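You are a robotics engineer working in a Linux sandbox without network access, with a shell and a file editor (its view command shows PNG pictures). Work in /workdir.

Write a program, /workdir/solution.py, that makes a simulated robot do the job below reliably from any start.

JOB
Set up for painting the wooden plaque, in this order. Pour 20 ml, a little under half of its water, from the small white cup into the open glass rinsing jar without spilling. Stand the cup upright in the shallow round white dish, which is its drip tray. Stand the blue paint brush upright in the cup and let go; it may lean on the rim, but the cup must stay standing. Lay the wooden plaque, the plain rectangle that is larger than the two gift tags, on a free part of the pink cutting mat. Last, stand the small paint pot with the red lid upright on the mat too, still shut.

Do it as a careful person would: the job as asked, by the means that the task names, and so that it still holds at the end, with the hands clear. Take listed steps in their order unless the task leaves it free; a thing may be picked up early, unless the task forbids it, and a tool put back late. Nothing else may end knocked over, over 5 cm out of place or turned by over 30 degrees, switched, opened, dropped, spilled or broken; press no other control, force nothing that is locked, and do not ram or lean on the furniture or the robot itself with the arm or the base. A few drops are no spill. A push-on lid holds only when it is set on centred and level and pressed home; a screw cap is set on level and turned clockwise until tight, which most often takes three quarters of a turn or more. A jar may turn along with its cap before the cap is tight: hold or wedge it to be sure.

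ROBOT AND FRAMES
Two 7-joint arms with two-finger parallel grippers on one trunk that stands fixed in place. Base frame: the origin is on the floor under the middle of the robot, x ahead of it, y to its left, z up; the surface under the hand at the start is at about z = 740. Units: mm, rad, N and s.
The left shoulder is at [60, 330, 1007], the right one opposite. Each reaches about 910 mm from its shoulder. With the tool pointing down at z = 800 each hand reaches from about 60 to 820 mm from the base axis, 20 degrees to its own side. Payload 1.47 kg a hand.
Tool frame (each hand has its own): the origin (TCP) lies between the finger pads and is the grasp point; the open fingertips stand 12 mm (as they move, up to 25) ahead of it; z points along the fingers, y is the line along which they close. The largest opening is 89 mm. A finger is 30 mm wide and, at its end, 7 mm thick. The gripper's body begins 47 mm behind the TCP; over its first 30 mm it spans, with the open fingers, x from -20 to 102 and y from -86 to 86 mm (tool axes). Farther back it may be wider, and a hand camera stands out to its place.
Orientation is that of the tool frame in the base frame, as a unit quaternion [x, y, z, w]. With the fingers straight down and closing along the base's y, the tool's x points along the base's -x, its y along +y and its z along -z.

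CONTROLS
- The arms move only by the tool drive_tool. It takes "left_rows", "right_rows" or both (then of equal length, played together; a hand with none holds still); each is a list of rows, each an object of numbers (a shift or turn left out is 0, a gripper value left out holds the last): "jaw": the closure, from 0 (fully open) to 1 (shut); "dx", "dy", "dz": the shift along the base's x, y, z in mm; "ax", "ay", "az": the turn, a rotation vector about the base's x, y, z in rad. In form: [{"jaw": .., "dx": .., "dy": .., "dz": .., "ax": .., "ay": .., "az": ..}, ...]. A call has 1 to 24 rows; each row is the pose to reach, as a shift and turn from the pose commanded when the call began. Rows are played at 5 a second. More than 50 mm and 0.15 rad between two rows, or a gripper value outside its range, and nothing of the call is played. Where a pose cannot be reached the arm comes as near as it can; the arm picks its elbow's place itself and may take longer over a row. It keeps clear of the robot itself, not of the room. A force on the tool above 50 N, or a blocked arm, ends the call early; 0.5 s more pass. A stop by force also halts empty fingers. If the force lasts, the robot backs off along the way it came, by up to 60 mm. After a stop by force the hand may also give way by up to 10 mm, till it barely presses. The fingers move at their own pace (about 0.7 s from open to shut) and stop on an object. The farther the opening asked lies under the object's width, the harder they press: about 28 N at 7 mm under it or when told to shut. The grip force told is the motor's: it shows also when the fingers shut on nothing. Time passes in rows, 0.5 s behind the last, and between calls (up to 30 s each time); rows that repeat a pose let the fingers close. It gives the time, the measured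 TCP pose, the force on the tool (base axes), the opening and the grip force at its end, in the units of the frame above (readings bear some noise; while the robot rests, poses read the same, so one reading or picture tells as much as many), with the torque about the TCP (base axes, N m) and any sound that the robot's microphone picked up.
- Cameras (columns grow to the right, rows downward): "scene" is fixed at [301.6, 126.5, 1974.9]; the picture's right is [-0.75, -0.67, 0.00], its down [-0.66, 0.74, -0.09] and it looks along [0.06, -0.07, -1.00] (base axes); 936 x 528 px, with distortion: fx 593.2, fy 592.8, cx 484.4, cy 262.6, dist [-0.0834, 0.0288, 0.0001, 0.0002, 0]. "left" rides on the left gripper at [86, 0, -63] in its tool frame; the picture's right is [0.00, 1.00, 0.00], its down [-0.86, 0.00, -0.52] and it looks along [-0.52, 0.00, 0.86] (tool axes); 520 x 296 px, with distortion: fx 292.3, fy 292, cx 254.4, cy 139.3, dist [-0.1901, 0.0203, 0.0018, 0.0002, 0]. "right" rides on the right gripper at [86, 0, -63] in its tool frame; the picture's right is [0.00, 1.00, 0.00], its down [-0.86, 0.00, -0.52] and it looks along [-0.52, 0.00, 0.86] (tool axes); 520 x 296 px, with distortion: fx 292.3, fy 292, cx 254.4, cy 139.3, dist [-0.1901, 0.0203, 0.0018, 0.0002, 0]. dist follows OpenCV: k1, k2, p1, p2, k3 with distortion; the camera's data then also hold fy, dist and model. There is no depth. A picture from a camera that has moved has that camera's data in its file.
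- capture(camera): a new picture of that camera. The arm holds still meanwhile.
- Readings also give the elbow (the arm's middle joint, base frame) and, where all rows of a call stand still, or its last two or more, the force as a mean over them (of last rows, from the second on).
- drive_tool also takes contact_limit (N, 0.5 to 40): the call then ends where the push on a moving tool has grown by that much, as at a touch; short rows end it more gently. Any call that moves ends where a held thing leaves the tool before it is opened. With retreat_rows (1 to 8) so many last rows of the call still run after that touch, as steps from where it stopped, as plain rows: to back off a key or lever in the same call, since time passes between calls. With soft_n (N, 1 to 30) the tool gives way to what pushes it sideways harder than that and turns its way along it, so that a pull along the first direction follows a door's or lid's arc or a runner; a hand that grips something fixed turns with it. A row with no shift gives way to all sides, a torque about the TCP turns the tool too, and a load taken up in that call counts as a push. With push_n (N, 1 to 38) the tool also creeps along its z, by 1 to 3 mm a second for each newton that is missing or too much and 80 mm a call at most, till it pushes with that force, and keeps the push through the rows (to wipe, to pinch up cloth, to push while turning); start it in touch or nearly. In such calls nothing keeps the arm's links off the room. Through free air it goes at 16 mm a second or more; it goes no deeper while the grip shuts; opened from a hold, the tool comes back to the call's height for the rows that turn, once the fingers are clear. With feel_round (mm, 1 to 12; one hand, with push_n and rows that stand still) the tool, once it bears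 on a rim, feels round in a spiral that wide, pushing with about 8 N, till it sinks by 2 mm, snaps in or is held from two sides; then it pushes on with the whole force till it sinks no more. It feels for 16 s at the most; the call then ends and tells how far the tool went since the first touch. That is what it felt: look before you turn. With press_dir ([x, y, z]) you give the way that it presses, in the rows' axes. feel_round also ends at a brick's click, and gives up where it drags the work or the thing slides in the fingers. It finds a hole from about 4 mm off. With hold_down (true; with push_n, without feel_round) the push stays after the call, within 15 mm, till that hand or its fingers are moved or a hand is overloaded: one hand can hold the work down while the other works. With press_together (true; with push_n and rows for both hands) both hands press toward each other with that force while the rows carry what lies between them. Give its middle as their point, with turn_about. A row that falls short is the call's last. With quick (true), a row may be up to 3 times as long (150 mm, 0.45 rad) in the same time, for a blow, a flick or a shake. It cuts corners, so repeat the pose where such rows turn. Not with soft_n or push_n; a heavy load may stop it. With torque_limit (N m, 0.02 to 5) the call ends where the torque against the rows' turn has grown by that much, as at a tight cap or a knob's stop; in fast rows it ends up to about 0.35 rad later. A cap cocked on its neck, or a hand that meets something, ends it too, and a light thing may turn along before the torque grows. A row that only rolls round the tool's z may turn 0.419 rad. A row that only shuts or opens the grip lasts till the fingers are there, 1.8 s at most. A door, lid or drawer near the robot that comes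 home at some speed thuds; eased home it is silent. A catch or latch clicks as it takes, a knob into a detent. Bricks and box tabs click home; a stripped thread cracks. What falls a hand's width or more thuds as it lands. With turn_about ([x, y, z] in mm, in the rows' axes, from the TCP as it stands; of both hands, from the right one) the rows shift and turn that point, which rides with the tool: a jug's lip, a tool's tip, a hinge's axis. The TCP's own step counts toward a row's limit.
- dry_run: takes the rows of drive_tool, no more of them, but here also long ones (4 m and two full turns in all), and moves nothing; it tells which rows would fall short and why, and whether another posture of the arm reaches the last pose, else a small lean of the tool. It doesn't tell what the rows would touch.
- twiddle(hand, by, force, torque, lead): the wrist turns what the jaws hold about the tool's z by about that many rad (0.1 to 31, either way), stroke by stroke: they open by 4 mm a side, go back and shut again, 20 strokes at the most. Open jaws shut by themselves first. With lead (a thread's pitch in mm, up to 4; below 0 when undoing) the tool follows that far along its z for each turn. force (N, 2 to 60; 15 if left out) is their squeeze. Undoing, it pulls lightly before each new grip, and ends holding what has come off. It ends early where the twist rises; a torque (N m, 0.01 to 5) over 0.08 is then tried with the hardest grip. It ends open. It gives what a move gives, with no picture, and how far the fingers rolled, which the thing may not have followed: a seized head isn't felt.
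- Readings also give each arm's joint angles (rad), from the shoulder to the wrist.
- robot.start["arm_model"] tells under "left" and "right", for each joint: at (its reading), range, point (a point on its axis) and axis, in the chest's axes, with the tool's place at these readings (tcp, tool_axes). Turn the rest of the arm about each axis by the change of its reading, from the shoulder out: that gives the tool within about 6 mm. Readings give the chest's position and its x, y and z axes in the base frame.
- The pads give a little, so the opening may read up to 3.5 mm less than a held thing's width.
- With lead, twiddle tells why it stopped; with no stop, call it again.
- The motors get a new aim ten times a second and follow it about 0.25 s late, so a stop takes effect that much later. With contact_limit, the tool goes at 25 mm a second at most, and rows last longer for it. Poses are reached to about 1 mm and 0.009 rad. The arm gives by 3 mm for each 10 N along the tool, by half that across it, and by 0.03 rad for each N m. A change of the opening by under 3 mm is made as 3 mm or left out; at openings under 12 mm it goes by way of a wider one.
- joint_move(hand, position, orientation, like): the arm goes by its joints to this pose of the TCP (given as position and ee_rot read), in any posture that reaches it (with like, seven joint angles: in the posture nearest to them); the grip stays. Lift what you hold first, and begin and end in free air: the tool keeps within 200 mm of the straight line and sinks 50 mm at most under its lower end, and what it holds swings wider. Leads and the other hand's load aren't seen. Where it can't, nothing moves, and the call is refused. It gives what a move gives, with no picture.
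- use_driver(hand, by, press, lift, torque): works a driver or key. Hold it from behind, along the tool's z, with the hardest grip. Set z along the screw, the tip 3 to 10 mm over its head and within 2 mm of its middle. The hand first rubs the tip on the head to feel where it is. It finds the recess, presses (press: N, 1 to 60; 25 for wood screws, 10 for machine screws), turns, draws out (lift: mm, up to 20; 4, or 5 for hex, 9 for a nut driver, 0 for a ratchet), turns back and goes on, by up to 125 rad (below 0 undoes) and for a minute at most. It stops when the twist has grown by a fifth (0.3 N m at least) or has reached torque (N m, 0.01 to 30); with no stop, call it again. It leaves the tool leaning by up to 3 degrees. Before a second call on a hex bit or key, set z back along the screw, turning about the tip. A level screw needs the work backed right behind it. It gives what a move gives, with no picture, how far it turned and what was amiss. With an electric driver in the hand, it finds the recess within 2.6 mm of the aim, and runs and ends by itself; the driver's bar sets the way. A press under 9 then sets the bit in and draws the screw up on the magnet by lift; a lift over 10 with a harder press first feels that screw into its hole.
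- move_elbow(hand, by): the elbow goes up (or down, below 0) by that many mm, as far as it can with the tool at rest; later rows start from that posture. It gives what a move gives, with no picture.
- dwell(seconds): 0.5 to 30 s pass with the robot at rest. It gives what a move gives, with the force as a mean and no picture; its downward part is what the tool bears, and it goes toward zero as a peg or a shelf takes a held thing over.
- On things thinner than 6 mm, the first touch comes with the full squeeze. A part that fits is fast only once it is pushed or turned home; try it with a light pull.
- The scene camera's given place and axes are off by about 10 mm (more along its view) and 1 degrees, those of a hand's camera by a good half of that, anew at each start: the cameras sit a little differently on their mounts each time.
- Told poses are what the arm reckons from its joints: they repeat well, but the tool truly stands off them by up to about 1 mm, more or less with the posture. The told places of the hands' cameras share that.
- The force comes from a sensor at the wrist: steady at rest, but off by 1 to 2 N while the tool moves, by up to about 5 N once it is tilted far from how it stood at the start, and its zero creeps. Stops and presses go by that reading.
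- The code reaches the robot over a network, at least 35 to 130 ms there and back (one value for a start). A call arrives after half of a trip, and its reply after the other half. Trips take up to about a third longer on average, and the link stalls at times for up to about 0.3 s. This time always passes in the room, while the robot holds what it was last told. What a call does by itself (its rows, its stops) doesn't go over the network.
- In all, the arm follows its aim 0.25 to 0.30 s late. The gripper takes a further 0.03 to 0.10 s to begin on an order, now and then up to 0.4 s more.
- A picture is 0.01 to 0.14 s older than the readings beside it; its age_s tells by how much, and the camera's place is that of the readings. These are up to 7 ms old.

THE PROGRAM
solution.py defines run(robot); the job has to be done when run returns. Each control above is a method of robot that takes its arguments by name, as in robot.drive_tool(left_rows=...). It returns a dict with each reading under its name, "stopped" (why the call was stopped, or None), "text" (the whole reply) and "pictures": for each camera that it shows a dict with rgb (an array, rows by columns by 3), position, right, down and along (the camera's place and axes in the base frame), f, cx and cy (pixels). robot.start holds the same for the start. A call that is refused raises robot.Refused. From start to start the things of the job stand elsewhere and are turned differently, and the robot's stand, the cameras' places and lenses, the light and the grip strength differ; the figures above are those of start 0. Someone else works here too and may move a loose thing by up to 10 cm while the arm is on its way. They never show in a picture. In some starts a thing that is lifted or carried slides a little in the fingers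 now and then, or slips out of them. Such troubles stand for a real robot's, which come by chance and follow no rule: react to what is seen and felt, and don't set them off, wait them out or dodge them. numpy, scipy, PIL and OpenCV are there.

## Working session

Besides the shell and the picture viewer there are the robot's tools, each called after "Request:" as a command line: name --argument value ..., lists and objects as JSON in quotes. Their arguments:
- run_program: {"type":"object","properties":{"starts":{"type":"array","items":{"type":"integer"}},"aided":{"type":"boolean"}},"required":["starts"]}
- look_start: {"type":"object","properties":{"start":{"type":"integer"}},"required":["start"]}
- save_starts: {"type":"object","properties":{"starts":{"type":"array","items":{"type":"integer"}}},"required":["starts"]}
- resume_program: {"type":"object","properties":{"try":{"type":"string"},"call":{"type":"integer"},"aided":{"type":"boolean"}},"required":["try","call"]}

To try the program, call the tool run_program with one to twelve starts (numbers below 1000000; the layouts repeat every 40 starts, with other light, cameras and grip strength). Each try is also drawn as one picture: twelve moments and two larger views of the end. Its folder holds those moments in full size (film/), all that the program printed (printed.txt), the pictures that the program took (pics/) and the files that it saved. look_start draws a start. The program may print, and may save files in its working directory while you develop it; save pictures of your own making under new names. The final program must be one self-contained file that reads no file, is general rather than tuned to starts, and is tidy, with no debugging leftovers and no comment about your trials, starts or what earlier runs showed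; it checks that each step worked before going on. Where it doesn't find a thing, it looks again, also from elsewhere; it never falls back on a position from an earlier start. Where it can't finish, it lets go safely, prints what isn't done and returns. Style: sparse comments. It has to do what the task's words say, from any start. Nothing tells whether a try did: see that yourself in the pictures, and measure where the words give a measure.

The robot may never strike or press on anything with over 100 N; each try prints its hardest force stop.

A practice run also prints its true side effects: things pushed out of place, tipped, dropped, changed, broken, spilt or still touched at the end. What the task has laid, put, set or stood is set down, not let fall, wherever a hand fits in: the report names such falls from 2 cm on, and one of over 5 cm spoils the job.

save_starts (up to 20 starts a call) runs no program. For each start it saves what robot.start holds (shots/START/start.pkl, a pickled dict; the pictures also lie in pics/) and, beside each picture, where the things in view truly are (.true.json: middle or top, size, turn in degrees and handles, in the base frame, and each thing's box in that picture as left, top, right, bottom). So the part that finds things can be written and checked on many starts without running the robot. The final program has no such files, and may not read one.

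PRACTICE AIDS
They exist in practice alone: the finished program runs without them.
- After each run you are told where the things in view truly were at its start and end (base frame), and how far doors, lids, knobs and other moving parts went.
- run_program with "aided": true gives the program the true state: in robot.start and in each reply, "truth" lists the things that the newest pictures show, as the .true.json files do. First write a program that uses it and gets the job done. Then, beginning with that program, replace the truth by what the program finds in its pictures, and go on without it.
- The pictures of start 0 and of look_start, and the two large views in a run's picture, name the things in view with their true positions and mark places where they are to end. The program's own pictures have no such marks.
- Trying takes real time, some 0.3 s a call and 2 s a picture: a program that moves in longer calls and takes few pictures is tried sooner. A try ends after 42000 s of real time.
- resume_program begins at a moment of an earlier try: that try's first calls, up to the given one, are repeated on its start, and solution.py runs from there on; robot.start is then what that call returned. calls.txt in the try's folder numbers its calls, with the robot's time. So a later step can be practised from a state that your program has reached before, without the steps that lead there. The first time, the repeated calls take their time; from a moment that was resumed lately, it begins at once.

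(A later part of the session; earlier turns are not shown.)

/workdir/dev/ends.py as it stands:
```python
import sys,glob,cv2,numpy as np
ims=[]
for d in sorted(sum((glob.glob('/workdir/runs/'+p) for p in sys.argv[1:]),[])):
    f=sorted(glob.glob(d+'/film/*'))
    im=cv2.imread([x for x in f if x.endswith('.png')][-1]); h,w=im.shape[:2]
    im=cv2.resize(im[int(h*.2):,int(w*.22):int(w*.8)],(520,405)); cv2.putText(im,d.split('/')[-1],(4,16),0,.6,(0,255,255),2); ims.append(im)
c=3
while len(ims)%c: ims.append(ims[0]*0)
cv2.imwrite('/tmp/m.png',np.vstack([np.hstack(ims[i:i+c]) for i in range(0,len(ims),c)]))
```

View /tmp/z.png

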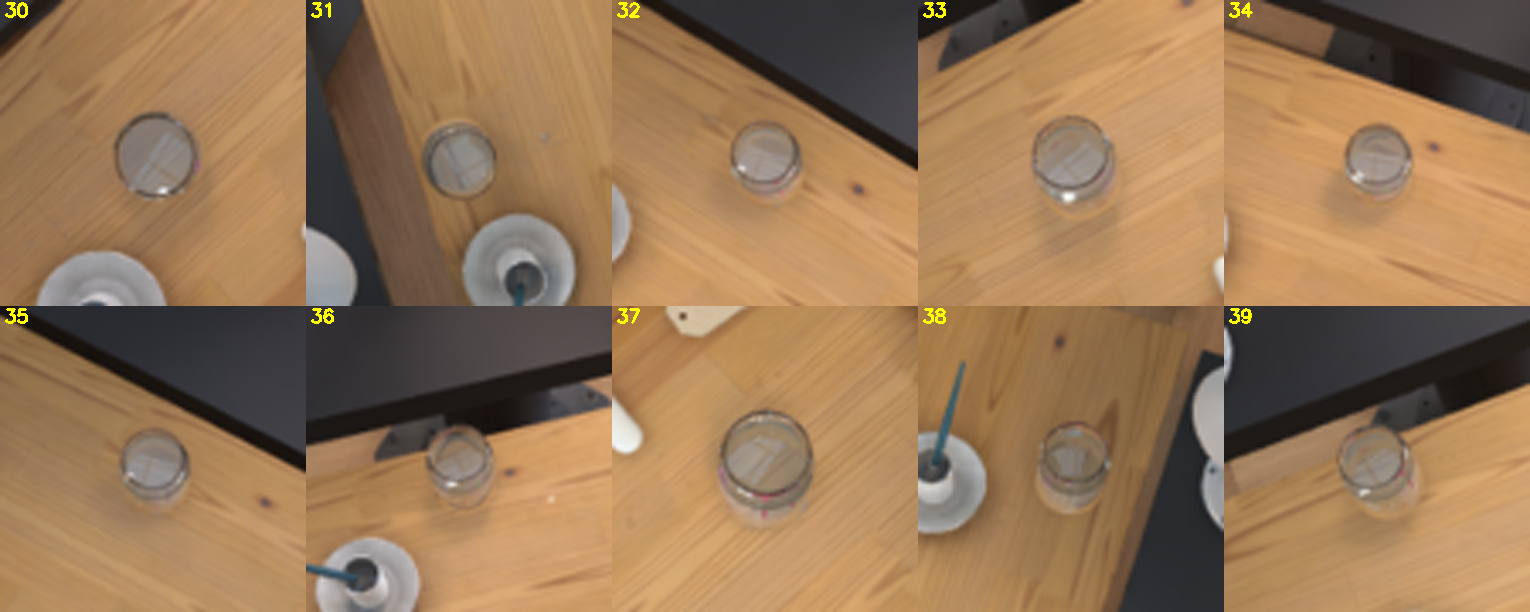

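Request:
run_program --starts '[1000,1001,1002,1003,1004,1005,1006,1007,1008,1009]'

```text
start 1000: the program ran to its end; ended at 308 s after 216 calls; force stops 0; side effects: none; picture: runs/041_start1000/film.png
truly, at the start (base frame, mm): cup of clean water middle [316.0, -384.0, 770.0], turned 141.0 degrees; rinsing jar middle [350.0, -24.0, 782.0], turned 100.0 degrees; bead dish middle [520.0, -200.0, 752.0], turned -90.0 degrees; paint brush middle [360.0, 177.0, 745.0], turned -148.0 degrees; water cup top [316.0, -384.0, 744.0], turned 141.0 degrees; wooden plaque middle [391.0, 422.0, 743.0], turned 37.0 degrees; pink cutting mat top [750.0, 300.0, 742.0], turned -90.0 degrees; paint pot middle [510.0, 0.0, 760.0], turned -90.0 degrees; paint pot lid middle [510.0, 0.0, 776.0], turned -90.0 degrees; paper strip middle [650.0, 36.0, 740.0], its own corners [[552.0, 72.0, 740.0], [745.0, -10.0, 740.0], [749.0, -1.0, 740.0], [556.0, 81.0, 740.0]], 100% lying open; wooden gift tag middle [615.0, -200.0, 741.0], turned -96.0 degrees; wooden gift tag middle [610.0, -295.0, 741.0], turned -85.0 degrees; paper folding stick middle [635.0, -75.0, 743.0], turned -4.0 degrees; glue stick cap middle [755.0, -65.0, 816.0], turned -90.0 degrees
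truly, at the end (base frame, mm): cup of clean water middle [520.0, -200.0, 778.0], turned 142.0 degrees; rinsing jar middle [350.0, -24.0, 782.0], turned 100.0 degrees; bead dish middle [520.0, -200.0, 752.0], turned -90.0 degrees; paint brush middle [542.0, -213.0, 836.0], turned 148.0 degrees; water cup top [520.0, -200.0, 752.0], turned 142.0 degrees; wooden plaque middle [666.0, 139.0, 745.0], turned 0.0 degrees; pink cutting mat top [750.0, 300.0, 742.0], turned -90.0 degrees; paint pot middle [634.0, 415.0, 762.0], turned -106.0 degrees
truly, parts that move: corner rounder button slides from 0 (shut) to 8 (open) mm: -0 at the start, -0 to -0 on the way, -0 at the end; punch drawer slides from 0 (shut) to 92 (open) mm: 0 at the start, 0 to 0 on the way, 0 at the end; circle punch ram slides from 0 (shut) to 4 (open) mm: -0 at the start, -0 to -0 on the way, -0 at the end
Done; about 20.3 ml poured.

start 1001: the program ran to its end; ended at 328 s after 244 calls; force stops 0; side effects: none; picture: runs/041_start1001/film.png
truly, at the start (base frame, mm): cup of clean water middle [392.0, -383.0, 770.0], turned -157.0 degrees; rinsing jar middle [266.0, -26.0, 782.0], turned 114.0 degrees; bead dish middle [457.0, -273.0, 752.0], turned -91.0 degrees; paint brush middle [396.0, 71.0, 745.0], turned 5.0 degrees; water cup top [392.0, -383.0, 744.0], turned -157.0 degrees; wooden plaque middle [468.0, 259.0, 743.0], turned 154.0 degrees; pink cutting mat top [700.0, 300.0, 742.0], turned -90.0 degrees; paint pot middle [460.0, 0.0, 760.0], turned -90.0 degrees; wooden gift tag middle [565.0, -200.0, 741.0], turned -96.0 degrees; wooden gift tag middle [560.0, -295.0, 741.0], turned -85.0 degrees; paint pot lid middle [460.0, 0.0, 776.0], turned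 -90.0 degrees; paper folding stick middle [585.0, -75.0, 743.0], turned -4.0 degrees; glue stick cap middle [705.0, -65.0, 816.0], turned -90.0 degrees
truly, at the end (base frame, mm): cup of clean water middle [457.0, -273.0, 778.0], turned -139.0 degrees; rinsing jar middle [266.0, -26.0, 782.0], turned 114.0 degrees; bead dish middle [457.0, -273.0, 752.0], turned -91.0 degrees; paint brush middle [438.0, -291.0, 836.0], turned 46.0 degrees; water cup top [457.0, -273.0, 752.0], turned -139.0 degrees; wooden plaque middle [619.0, 140.0, 745.0], turned 180.0 degrees; pink cutting mat top [700.0, 300.0, 742.0], turned -90.0 degrees; paint pot middle [587.0, 420.0, 762.0], turned -105.0 degrees; paint pot lid middle [587.0, 420.0, 778.0], turned -105.0 degrees
truly, parts that move: punch drawer slides from 0 (shut) to 92 (open) mm: 0 at the start, 0 to 0 on the way, 0 at the end
Setback: the brush slipped out of the fingers
Done; about 19.0 ml poured.

start 1002: the program ran to its end; ended at 318 s after 240 calls; force stops 0; side effects: none; picture: runs/041_start1002/film.png
truly, at the start (base frame, mm): cup of clean water middle [372.0, -347.0, 770.0], turned 160.0 degrees; rinsing jar middle [247.0, -26.0, 782.0], turned -59.0 degrees; bead dish middle [332.0, -225.0, 752.0], turned 136.0 degrees; paint brush middle [218.0, 167.0, 745.0], turned 84.0 degrees; water cup top [372.0, -347.0, 744.0], turned 160.0 degrees; wooden plaque middle [320.0, 115.0, 743.0], turned -120.0 degrees; pink cutting mat top [650.0, 350.0, 742.0], turned -90.0 degrees; paint pot middle [410.0, 50.0, 760.0], turned -90.0 degrees; paint pot lid middle [410.0, 50.0, 776.0], turned -90.0 degrees; paper strip middle [550.0, 86.0, 740.0], its own corners [[452.0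, 122.0, 740.0], [645.0, 40.0, 740.0], [649.0, 49.0, 740.0], [456.0, 131.0, 740.0]], 100% lying open; paper folding stick middle [535.0, -25.0, 743.0], turned -4.0 degrees; glue stick cap middle [655.0, -15.0, 816.0], turned -90.0 degrees; glue stick middle [655.0, -15.0, 778.0], turned -90.0 degrees; wooden gift tag middle [515.0, -150.0, 741.0], turned -96.0 degrees; wooden gift tag middle [510.0, -245.0, 741.0], turned -85.0 degrees
truly, at the end (base frame, mm): cup of clean water middle [332.0, -225.0, 778.0], turned 175.0 degrees; rinsing jar middle [247.0, -26.0, 782.0], turned -59.0 degrees; bead dish middle [332.0, -225.0, 752.0], turned 136.0 degrees; paint brush middle [334.0, -251.0, 836.0], turned 92.0 degrees; water cup top [332.0, -225.0, 752.0], turned 175.0 degrees; wooden plaque middle [566.0, 188.0, 745.0], turned 0.0 degrees; pink cutting mat top [650.0, 350.0, 742.0], turned -90.0 degrees; paint pot middle [666.0, 192.0, 762.0], turned -70.0 degrees
truly, parts that move: corner rounder button slides from 0 (shut) to 8 (open) mm: -0 at the start, -0 to -0 on the way, -0 at the end
Setback: the fingers missed the brush
Done; about 20.7 ml poured.

start 1003: the program ran to its end; ended at 282 s after 216 calls; force stops 0; side effects: none; picture: runs/041_start1003/film.png
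truly, at the start (base frame, mm): cup of clean water middle [445.0, -368.0, 770.0], turned 177.0 degrees; rinsing jar middle [321.0, -161.0, 782.0], turned 167.0 degrees; bead dish middle [323.0, -351.0, 752.0], turned -139.0 degrees; paint brush middle [289.0, 7.0, 745.0], turned 93.0 degrees; water cup top [445.0, -368.0, 744.0], turned 177.0 degrees; wooden plaque middle [369.0, 289.0, 743.0], turned -41.0 degrees; pink cutting mat top [700.0, 250.0, 742.0], turned -90.0 degrees; paint pot middle [460.0, -50.0, 760.0], turned -90.0 degrees; paint pot lid middle [460.0, -50.0, 776.0], turned -90.0 degrees
truly, at the end (base frame, mm): cup of clean water middle [323.0, -352.0, 778.0], turned 162.0 degrees; rinsing jar middle [321.0, -161.0, 782.0], turned 167.0 degrees; bead dish middle [323.0, -351.0, 752.0], turned -139.0 degrees; paint brush middle [322.0, -377.0, 836.0], turned 90.0 degrees; water cup top [323.0, -352.0, 752.0], turned 162.0 degrees; wooden plaque middle [618.0, 89.0, 745.0], turned 0.0 degrees; pink cutting mat top [700.0, 250.0, 742.0], turned -90.0 degrees
truly, parts that move: corner rounder button slides from 0 (shut) to 8 (open) mm: -0 at the start, -0 to -0 on the way, -0 at the end
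Done; about 20.9 ml poured.

start 1004: the program ran to its end; ended at 320 s after 251 calls; force stops 0; side effects: none; picture: runs/041_start1004/film.png
truly, at the start (base frame, mm): cup of clean water middle [275.0, -166.0, 770.0], turned -89.0 degrees; rinsing jar middle [371.0, 79.0, 782.0], turned 19.0 degrees; bead dish middle [398.0, -403.0, 752.0], turned 97.0 degrees; paint brush middle [320.0, -15.0, 745.0], turned 166.0 degrees; water cup top [275.0, -166.0, 744.0], turned -89.0 degrees; wooden plaque middle [416.0, 222.0, 743.0], turned 13.0 degrees; pink cutting mat top [700.0, 300.0, 742.0], turned -90.0 degrees; paint pot middle [460.0, 0.0, 760.0], turned -90.0 degrees; paint pot lid middle [460.0, 0.0, 776.0], turned -90.0 degrees; wooden gift tag middle [565.0, -200.0, 741.0], turned -96.0 degrees; wooden gift tag middle [560.0, -295.0, 741.0], turned -85.0 degrees; paper folding stick middle [585.0, -75.0, 743.0], turned -4.0 degrees; glue stick cap middle [705.0, -65.0, 816.0], turned -90.0 degrees; glue stick middle [705.0, -65.0, 778.0], turned -90.0 degrees; eraser middle [700.0, -140.0, 745.0], turned -22.0 degrees; paper strip middle [600.0, 36.0, 740.0], its own corners [[502.0, 72.0, 740.0], [695.0, -10.0, 740.0], [699.0, -1.0, 740.0], [506.0, 81.0, 740.0]], 100% lying open
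truly, at the end (base frame, mm): cup of clean water middle [399.0, -403.0, 778.0], turned -143.0 degrees; rinsing jar middle [371.0, 79.0, 782.0], turned 19.0 degrees; bead dish middle [398.0, -403.0, 752.0], turned 97.0 degrees; paint brush middle [413.0, -424.0, 836.0], turned 121.0 degrees; wooden plaque middle [619.0, 140.0, 745.0], turned 0.0 degrees; pink cutting mat top [700.0, 300.0, 742.0], turned -90.0 degrees; paint pot middle [586.0, 416.0, 762.0], turned -105.0 degrees; paint pot lid middle [586.0, 416.0, 778.0], turned -105.0 degrees
truly, parts that move: punch drawer slides from 0 (shut) to 92 (open) mm: 0 at the start, 0 to 0 on the way, 0 at the end; circle punch ram slides from 0 (shut) to 4 (open) mm: -0 at the start, -0 to -0 on the way, -0 at the end
Setback: the cup shifted in the fingers
Done; about 20.1 ml poured.

start 1005: the program ran to its end; ended at 300 s after 219 calls; force stops 0; side effects: none; picture: runs/041_start1005/film.png
truly, at the start (base frame, mm): cup of clean water middle [430.0, -453.0, 770.0], turned 117.0 degrees; rinsing jar middle [303.0, -178.0, 782.0], turned 19.0 degrees; bead dish middle [420.0, -250.0, 752.0], turned -90.0 degrees; paint brush middle [216.0, -122.0, 745.0], turned -101.0 degrees; water cup top [430.0, -453.0, 744.0], turned 117.0 degrees; wooden plaque middle [333.0, 394.0, 743.0], turned -139.0 degrees; pink cutting mat top [650.0, 250.0, 742.0], turned -90.0 degrees; paint pot middle [410.0, -50.0, 760.0], turned -90.0 degrees; paint pot lid middle [410.0, -50.0, 776.0], turned -90.0 degrees; wooden gift tag middle [510.0, -345.0, 741.0], turned -85.0 degrees; wooden gift tag middle [515.0, -250.0, 741.0], turned -96.0 degrees
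truly, at the end (base frame, mm): cup of clean water middle [421.0, -251.0, 778.0], turned 118.0 degrees; rinsing jar middle [303.0, -178.0, 782.0], turned 19.0 degrees; bead dish middle [420.0, -250.0, 752.0], turned -90.0 degrees; paint brush middle [399.0, -237.0, 836.0], turned -29.0 degrees; water cup top [421.0, -251.0, 752.0], turned 118.0 degrees; wooden plaque middle [569.0, 88.0, 745.0], turned 180.0 degrees; pink cutting mat top [650.0, 250.0, 742.0], turned -90.0 degrees; paint pot middle [537.0, 370.0, 762.0], turned -112.0 degrees; perforated card middle [545.0, 685.0, 742.0], its own corners [[467.0, 782.0, 740.0], [474.0, 582.0, 740.0], [624.0, 588.0, 740.0], [617.0, 787.0, 740.0]], 100% lying open; paint pot lid middle [537.0, 370.0, 778.0], turned -112.0 degrees; wooden gift tag middle [510.0, -345.0, 741.0], turned -85.0 degrees
truly, parts that move: punch drawer slides from 0 (shut) to 92 (open) mm: 0 at the start, 0 to 0 on the way, 0 at the end; circle punch ram slides from 0 (shut) to 4 (open) mm: -0 at the start, -0 to -0 on the way, -0 at the end
Done; about 21.4 ml poured.

start 1006: the program ran to its end; ended at 291 s after 218 calls; force stops 0; side effects: none; picture: runs/041_start1006/film.png
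truly, at the start (base frame, mm): cup of clean water middle [413.0, -244.0, 770.0], turned 113.0 degrees; rinsing jar middle [324.0, -130.0, 782.0], turned -173.0 degrees; bead dish middle [487.0, -486.0, 752.0], turned -117.0 degrees; paint brush middle [384.0, 29.0, 745.0], turned -103.0 degrees; water cup top [413.0, -244.0, 744.0], turned 113.0 degrees; wooden plaque middle [343.0, 251.0, 743.0], turned -168.0 degrees; pink cutting mat top [750.0, 200.0, 742.0], turned -90.0 degrees; paint pot middle [510.0, -100.0, 760.0], turned -90.0 degrees; paint pot lid middle [510.0, -100.0, 776.0], turned -90.0 degrees; wooden gift tag middle [615.0, -300.0, 741.0], turned -96.0 degrees; paper folding stick middle [635.0, -175.0, 743.0], turned -4.0 degrees; wooden gift tag middle [610.0, -395.0, 741.0], turned -85.0 degrees; glue stick cap middle [755.0, -165.0, 816.0], turned -90.0 degrees
truly, at the end (base frame, mm): cup of clean water middle [487.0, -486.0, 778.0], turned 113.0 degrees; rinsing jar middle [324.0, -130.0, 782.0], turned -173.0 degrees; bead dish middle [487.0, -486.0, 752.0], turned -117.0 degrees; paint brush middle [489.0, -461.0, 835.0], turned -95.0 degrees; water cup top [487.0, -486.0, 752.0], turned 113.0 degrees; wooden plaque middle [670.0, 37.0, 745.0], turned -180.0 degrees; pink cutting mat top [750.0, 200.0, 742.0], turned -90.0 degrees; paint pot middle [636.0, 317.0, 762.0], turned -113.0 degrees
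truly, parts that move: corner rounder button slides from 0 (shut) to 8 (open) mm: -0 at the start, -0 to -0 on the way, -0 at the end; punch drawer slides from 0 (shut) to 92 (open) mm: 0 at the start, 0 to 0 on the way, 0 at the end
Done; about 19.9 ml poured.

start 1007: the program ran to its end; ended at 355 s after 284 calls; force stops 0; side effects: none; picture: runs/041_start1007/film.png
truly, at the start (base frame, mm): cup of clean water middle [443.0, -328.0, 770.0], turned 48.0 degrees; rinsing jar middle [291.0, -105.0, 782.0], turned -13.0 degrees; bead dish middle [479.0, -164.0, 752.0], turned 2.0 degrees; paint brush middle [359.0, 190.0, 745.0], turned 43.0 degrees; water cup top [443.0, -328.0, 744.0], turned 48.0 degrees; wooden plaque middle [425.0, 391.0, 743.0], turned -24.0 degrees; pink cutting mat top [700.0, 300.0, 742.0], turned -90.0 degrees; paint pot middle [460.0, 0.0, 760.0], turned -90.0 degrees; paint pot lid middle [460.0, 0.0, 776.0], turned -90.0 degrees; wooden gift tag middle [565.0, -200.0, 741.0], turned -96.0 degrees; paper folding stick middle [585.0, -75.0, 743.0], turned -4.0 degrees; wooden gift tag middle [560.0, -295.0, 741.0], turned -85.0 degrees
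truly, at the end (base frame, mm): cup of clean water middle [478.0, -163.0, 778.0], turned 52.0 degrees; rinsing jar middle [291.0, -105.0, 782.0], turned -13.0 degrees; bead dish middle [479.0, -164.0, 752.0], turned 2.0 degrees; paint brush middle [478.0, -189.0, 836.0], turned 89.0 degrees; water cup top [478.0, -163.0, 752.0], turned 52.0 degrees; wooden plaque middle [612.0, 128.0, 745.0], turned 0.0 degrees; pink cutting mat top [700.0, 300.0, 742.0], turned -90.0 degrees; paint pot lid middle [586.0, 416.0, 778.0], turned -106.0 degrees
truly, parts that move: punch drawer slides from 0 (shut) to 92 (open) mm: 0 at the start, 0 to 0 on the way, 0 at the end; circle punch ram slides from 0 (shut) to 4 (open) mm: -0 at the start, -0 to -0 on the way, -0 at the end
Setback: the plaque slipped out of the fingers
Setback: the plaque slipped out of the fingers
Done; about 19.8 ml poured.

start 1008: the program ran to its end; ended at 296 s after 216 calls; force stops 0; side effects: none; picture: runs/041_start1008/film.png
truly, at the start (base frame, mm): cup of clean water middle [274.0, -209.0, 770.0], turned 91.0 degrees; rinsing jar middle [325.0, -105.0, 782.0], turned 17.0 degrees; bead dish middle [379.0, -268.0, 752.0], turned 77.0 degrees; paint brush middle [289.0, 107.0, 745.0], turned 138.0 degrees; water cup top [274.0, -209.0, 744.0], turned 91.0 degrees; wooden plaque middle [308.0, 391.0, 743.0], turned -117.0 degrees; pink cutting mat top [700.0, 350.0, 742.0], turned -90.0 degrees; paint pot middle [460.0, 50.0, 760.0], turned -90.0 degrees; paint pot lid middle [460.0, 50.0, 776.0], turned -90.0 degrees; paper strip middle [600.0, 86.0, 740.0], its own corners [[502.0, 122.0, 740.0], [695.0, 40.0, 740.0], [699.0, 49.0, 740.0], [506.0, 131.0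, 740.0]], 100% lying open; paper folding stick middle [585.0, -25.0, 743.0], turned -4.0 degrees; glue stick cap middle [705.0, -15.0, 816.0], turned -90.0 degrees
truly, at the end (base frame, mm): cup of clean water middle [379.0, -269.0, 778.0], turned 87.0 degrees; rinsing jar middle [325.0, -105.0, 782.0], turned 17.0 degrees; bead dish middle [379.0, -268.0, 752.0], turned 77.0 degrees; paint brush middle [392.0, -291.0, 836.0], turned 121.0 degrees; water cup top [379.0, -269.0, 752.0], turned 87.0 degrees; wooden plaque middle [619.0, 188.0, 745.0], turned 0.0 degrees; pink cutting mat top [700.0, 350.0, 742.0], turned -90.0 degrees; paint pot middle [586.0, 468.0, 762.0], turned -100.0 degrees; paint pot lid middle [586.0, 468.0, 778.0], turned -100.0 degrees
truly, parts that move: punch drawer slides from 0 (shut) to 92 (open) mm: 0 at the start, 0 to 0 on the way, 0 at the end; circle punch ram slides from 0 (shut) to 4 (open) mm: -0 at the start, -0 to -0 on the way, -0 at the end
Done; about 20.8 ml poured.

start 1009: the program ran to its end; ended at 362 s after 276 calls; force stops 0; side effects: none; picture: runs/041_start1009/film.png
truly, at the start (base frame, mm): cup of clean water middle [449.0, -352.0, 770.0], turned 177.0 degrees; rinsing jar middle [289.0, 124.0, 782.0], turned 7.0 degrees; bead dish middle [470.0, -200.0, 752.0], turned -90.0 degrees; paint brush middle [339.0, -71.0, 745.0], turned -141.0 degrees; water cup top [449.0, -352.0, 744.0], turned 177.0 degrees; wooden plaque middle [446.0, 158.0, 743.0], turned -99.0 degrees; pink cutting mat top [700.0, 300.0, 742.0], turned -90.0 degrees; paint pot middle [460.0, 0.0, 760.0], turned -90.0 degrees; paint pot lid middle [460.0, 0.0, 776.0], turned -90.0 degrees; paper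 strip middle [600.0, 36.0, 740.0], its own corners [[502.0, 72.0, 740.0], [695.0, -10.0, 740.0], [699.0, -1.0, 740.0], [506.0, 81.0, 740.0]], 100% lying open; wooden gift tag middle [565.0, -200.0, 741.0], turned -96.0 degrees
truly, at the end (base frame, mm): cup of clean water middle [470.0, -202.0, 778.0], turned -179.0 degrees; rinsing jar middle [289.0, 124.0, 782.0], turned 7.0 degrees; bead dish middle [470.0, -200.0, 752.0], turned -90.0 degrees; paint brush middle [492.0, -214.0, 836.0], turned 150.0 degrees; water cup top [470.0, -202.0, 752.0], turned -179.0 degrees; wooden plaque middle [719.0, 138.0, 745.0], turned 0.0 degrees; pink cutting mat top [700.0, 300.0, 742.0], turned -90.0 degrees
truly, parts that move: corner rounder button slides from 0 (shut) to 8 (open) mm: -0 at the start, -0 to -0 on the way, -0 at the end
Setback: the plaque slipped out of the fingers
Setback: the plaque slipped out of the fingers
Done; about 20.0 ml poured.
```

```bash
cd /workdir && sed -i 's/^c=3/c=4 if len(ims)>6 else 3/' dev/ends.py && python dev/ends.py '041*'
```

```text
(no output)
```

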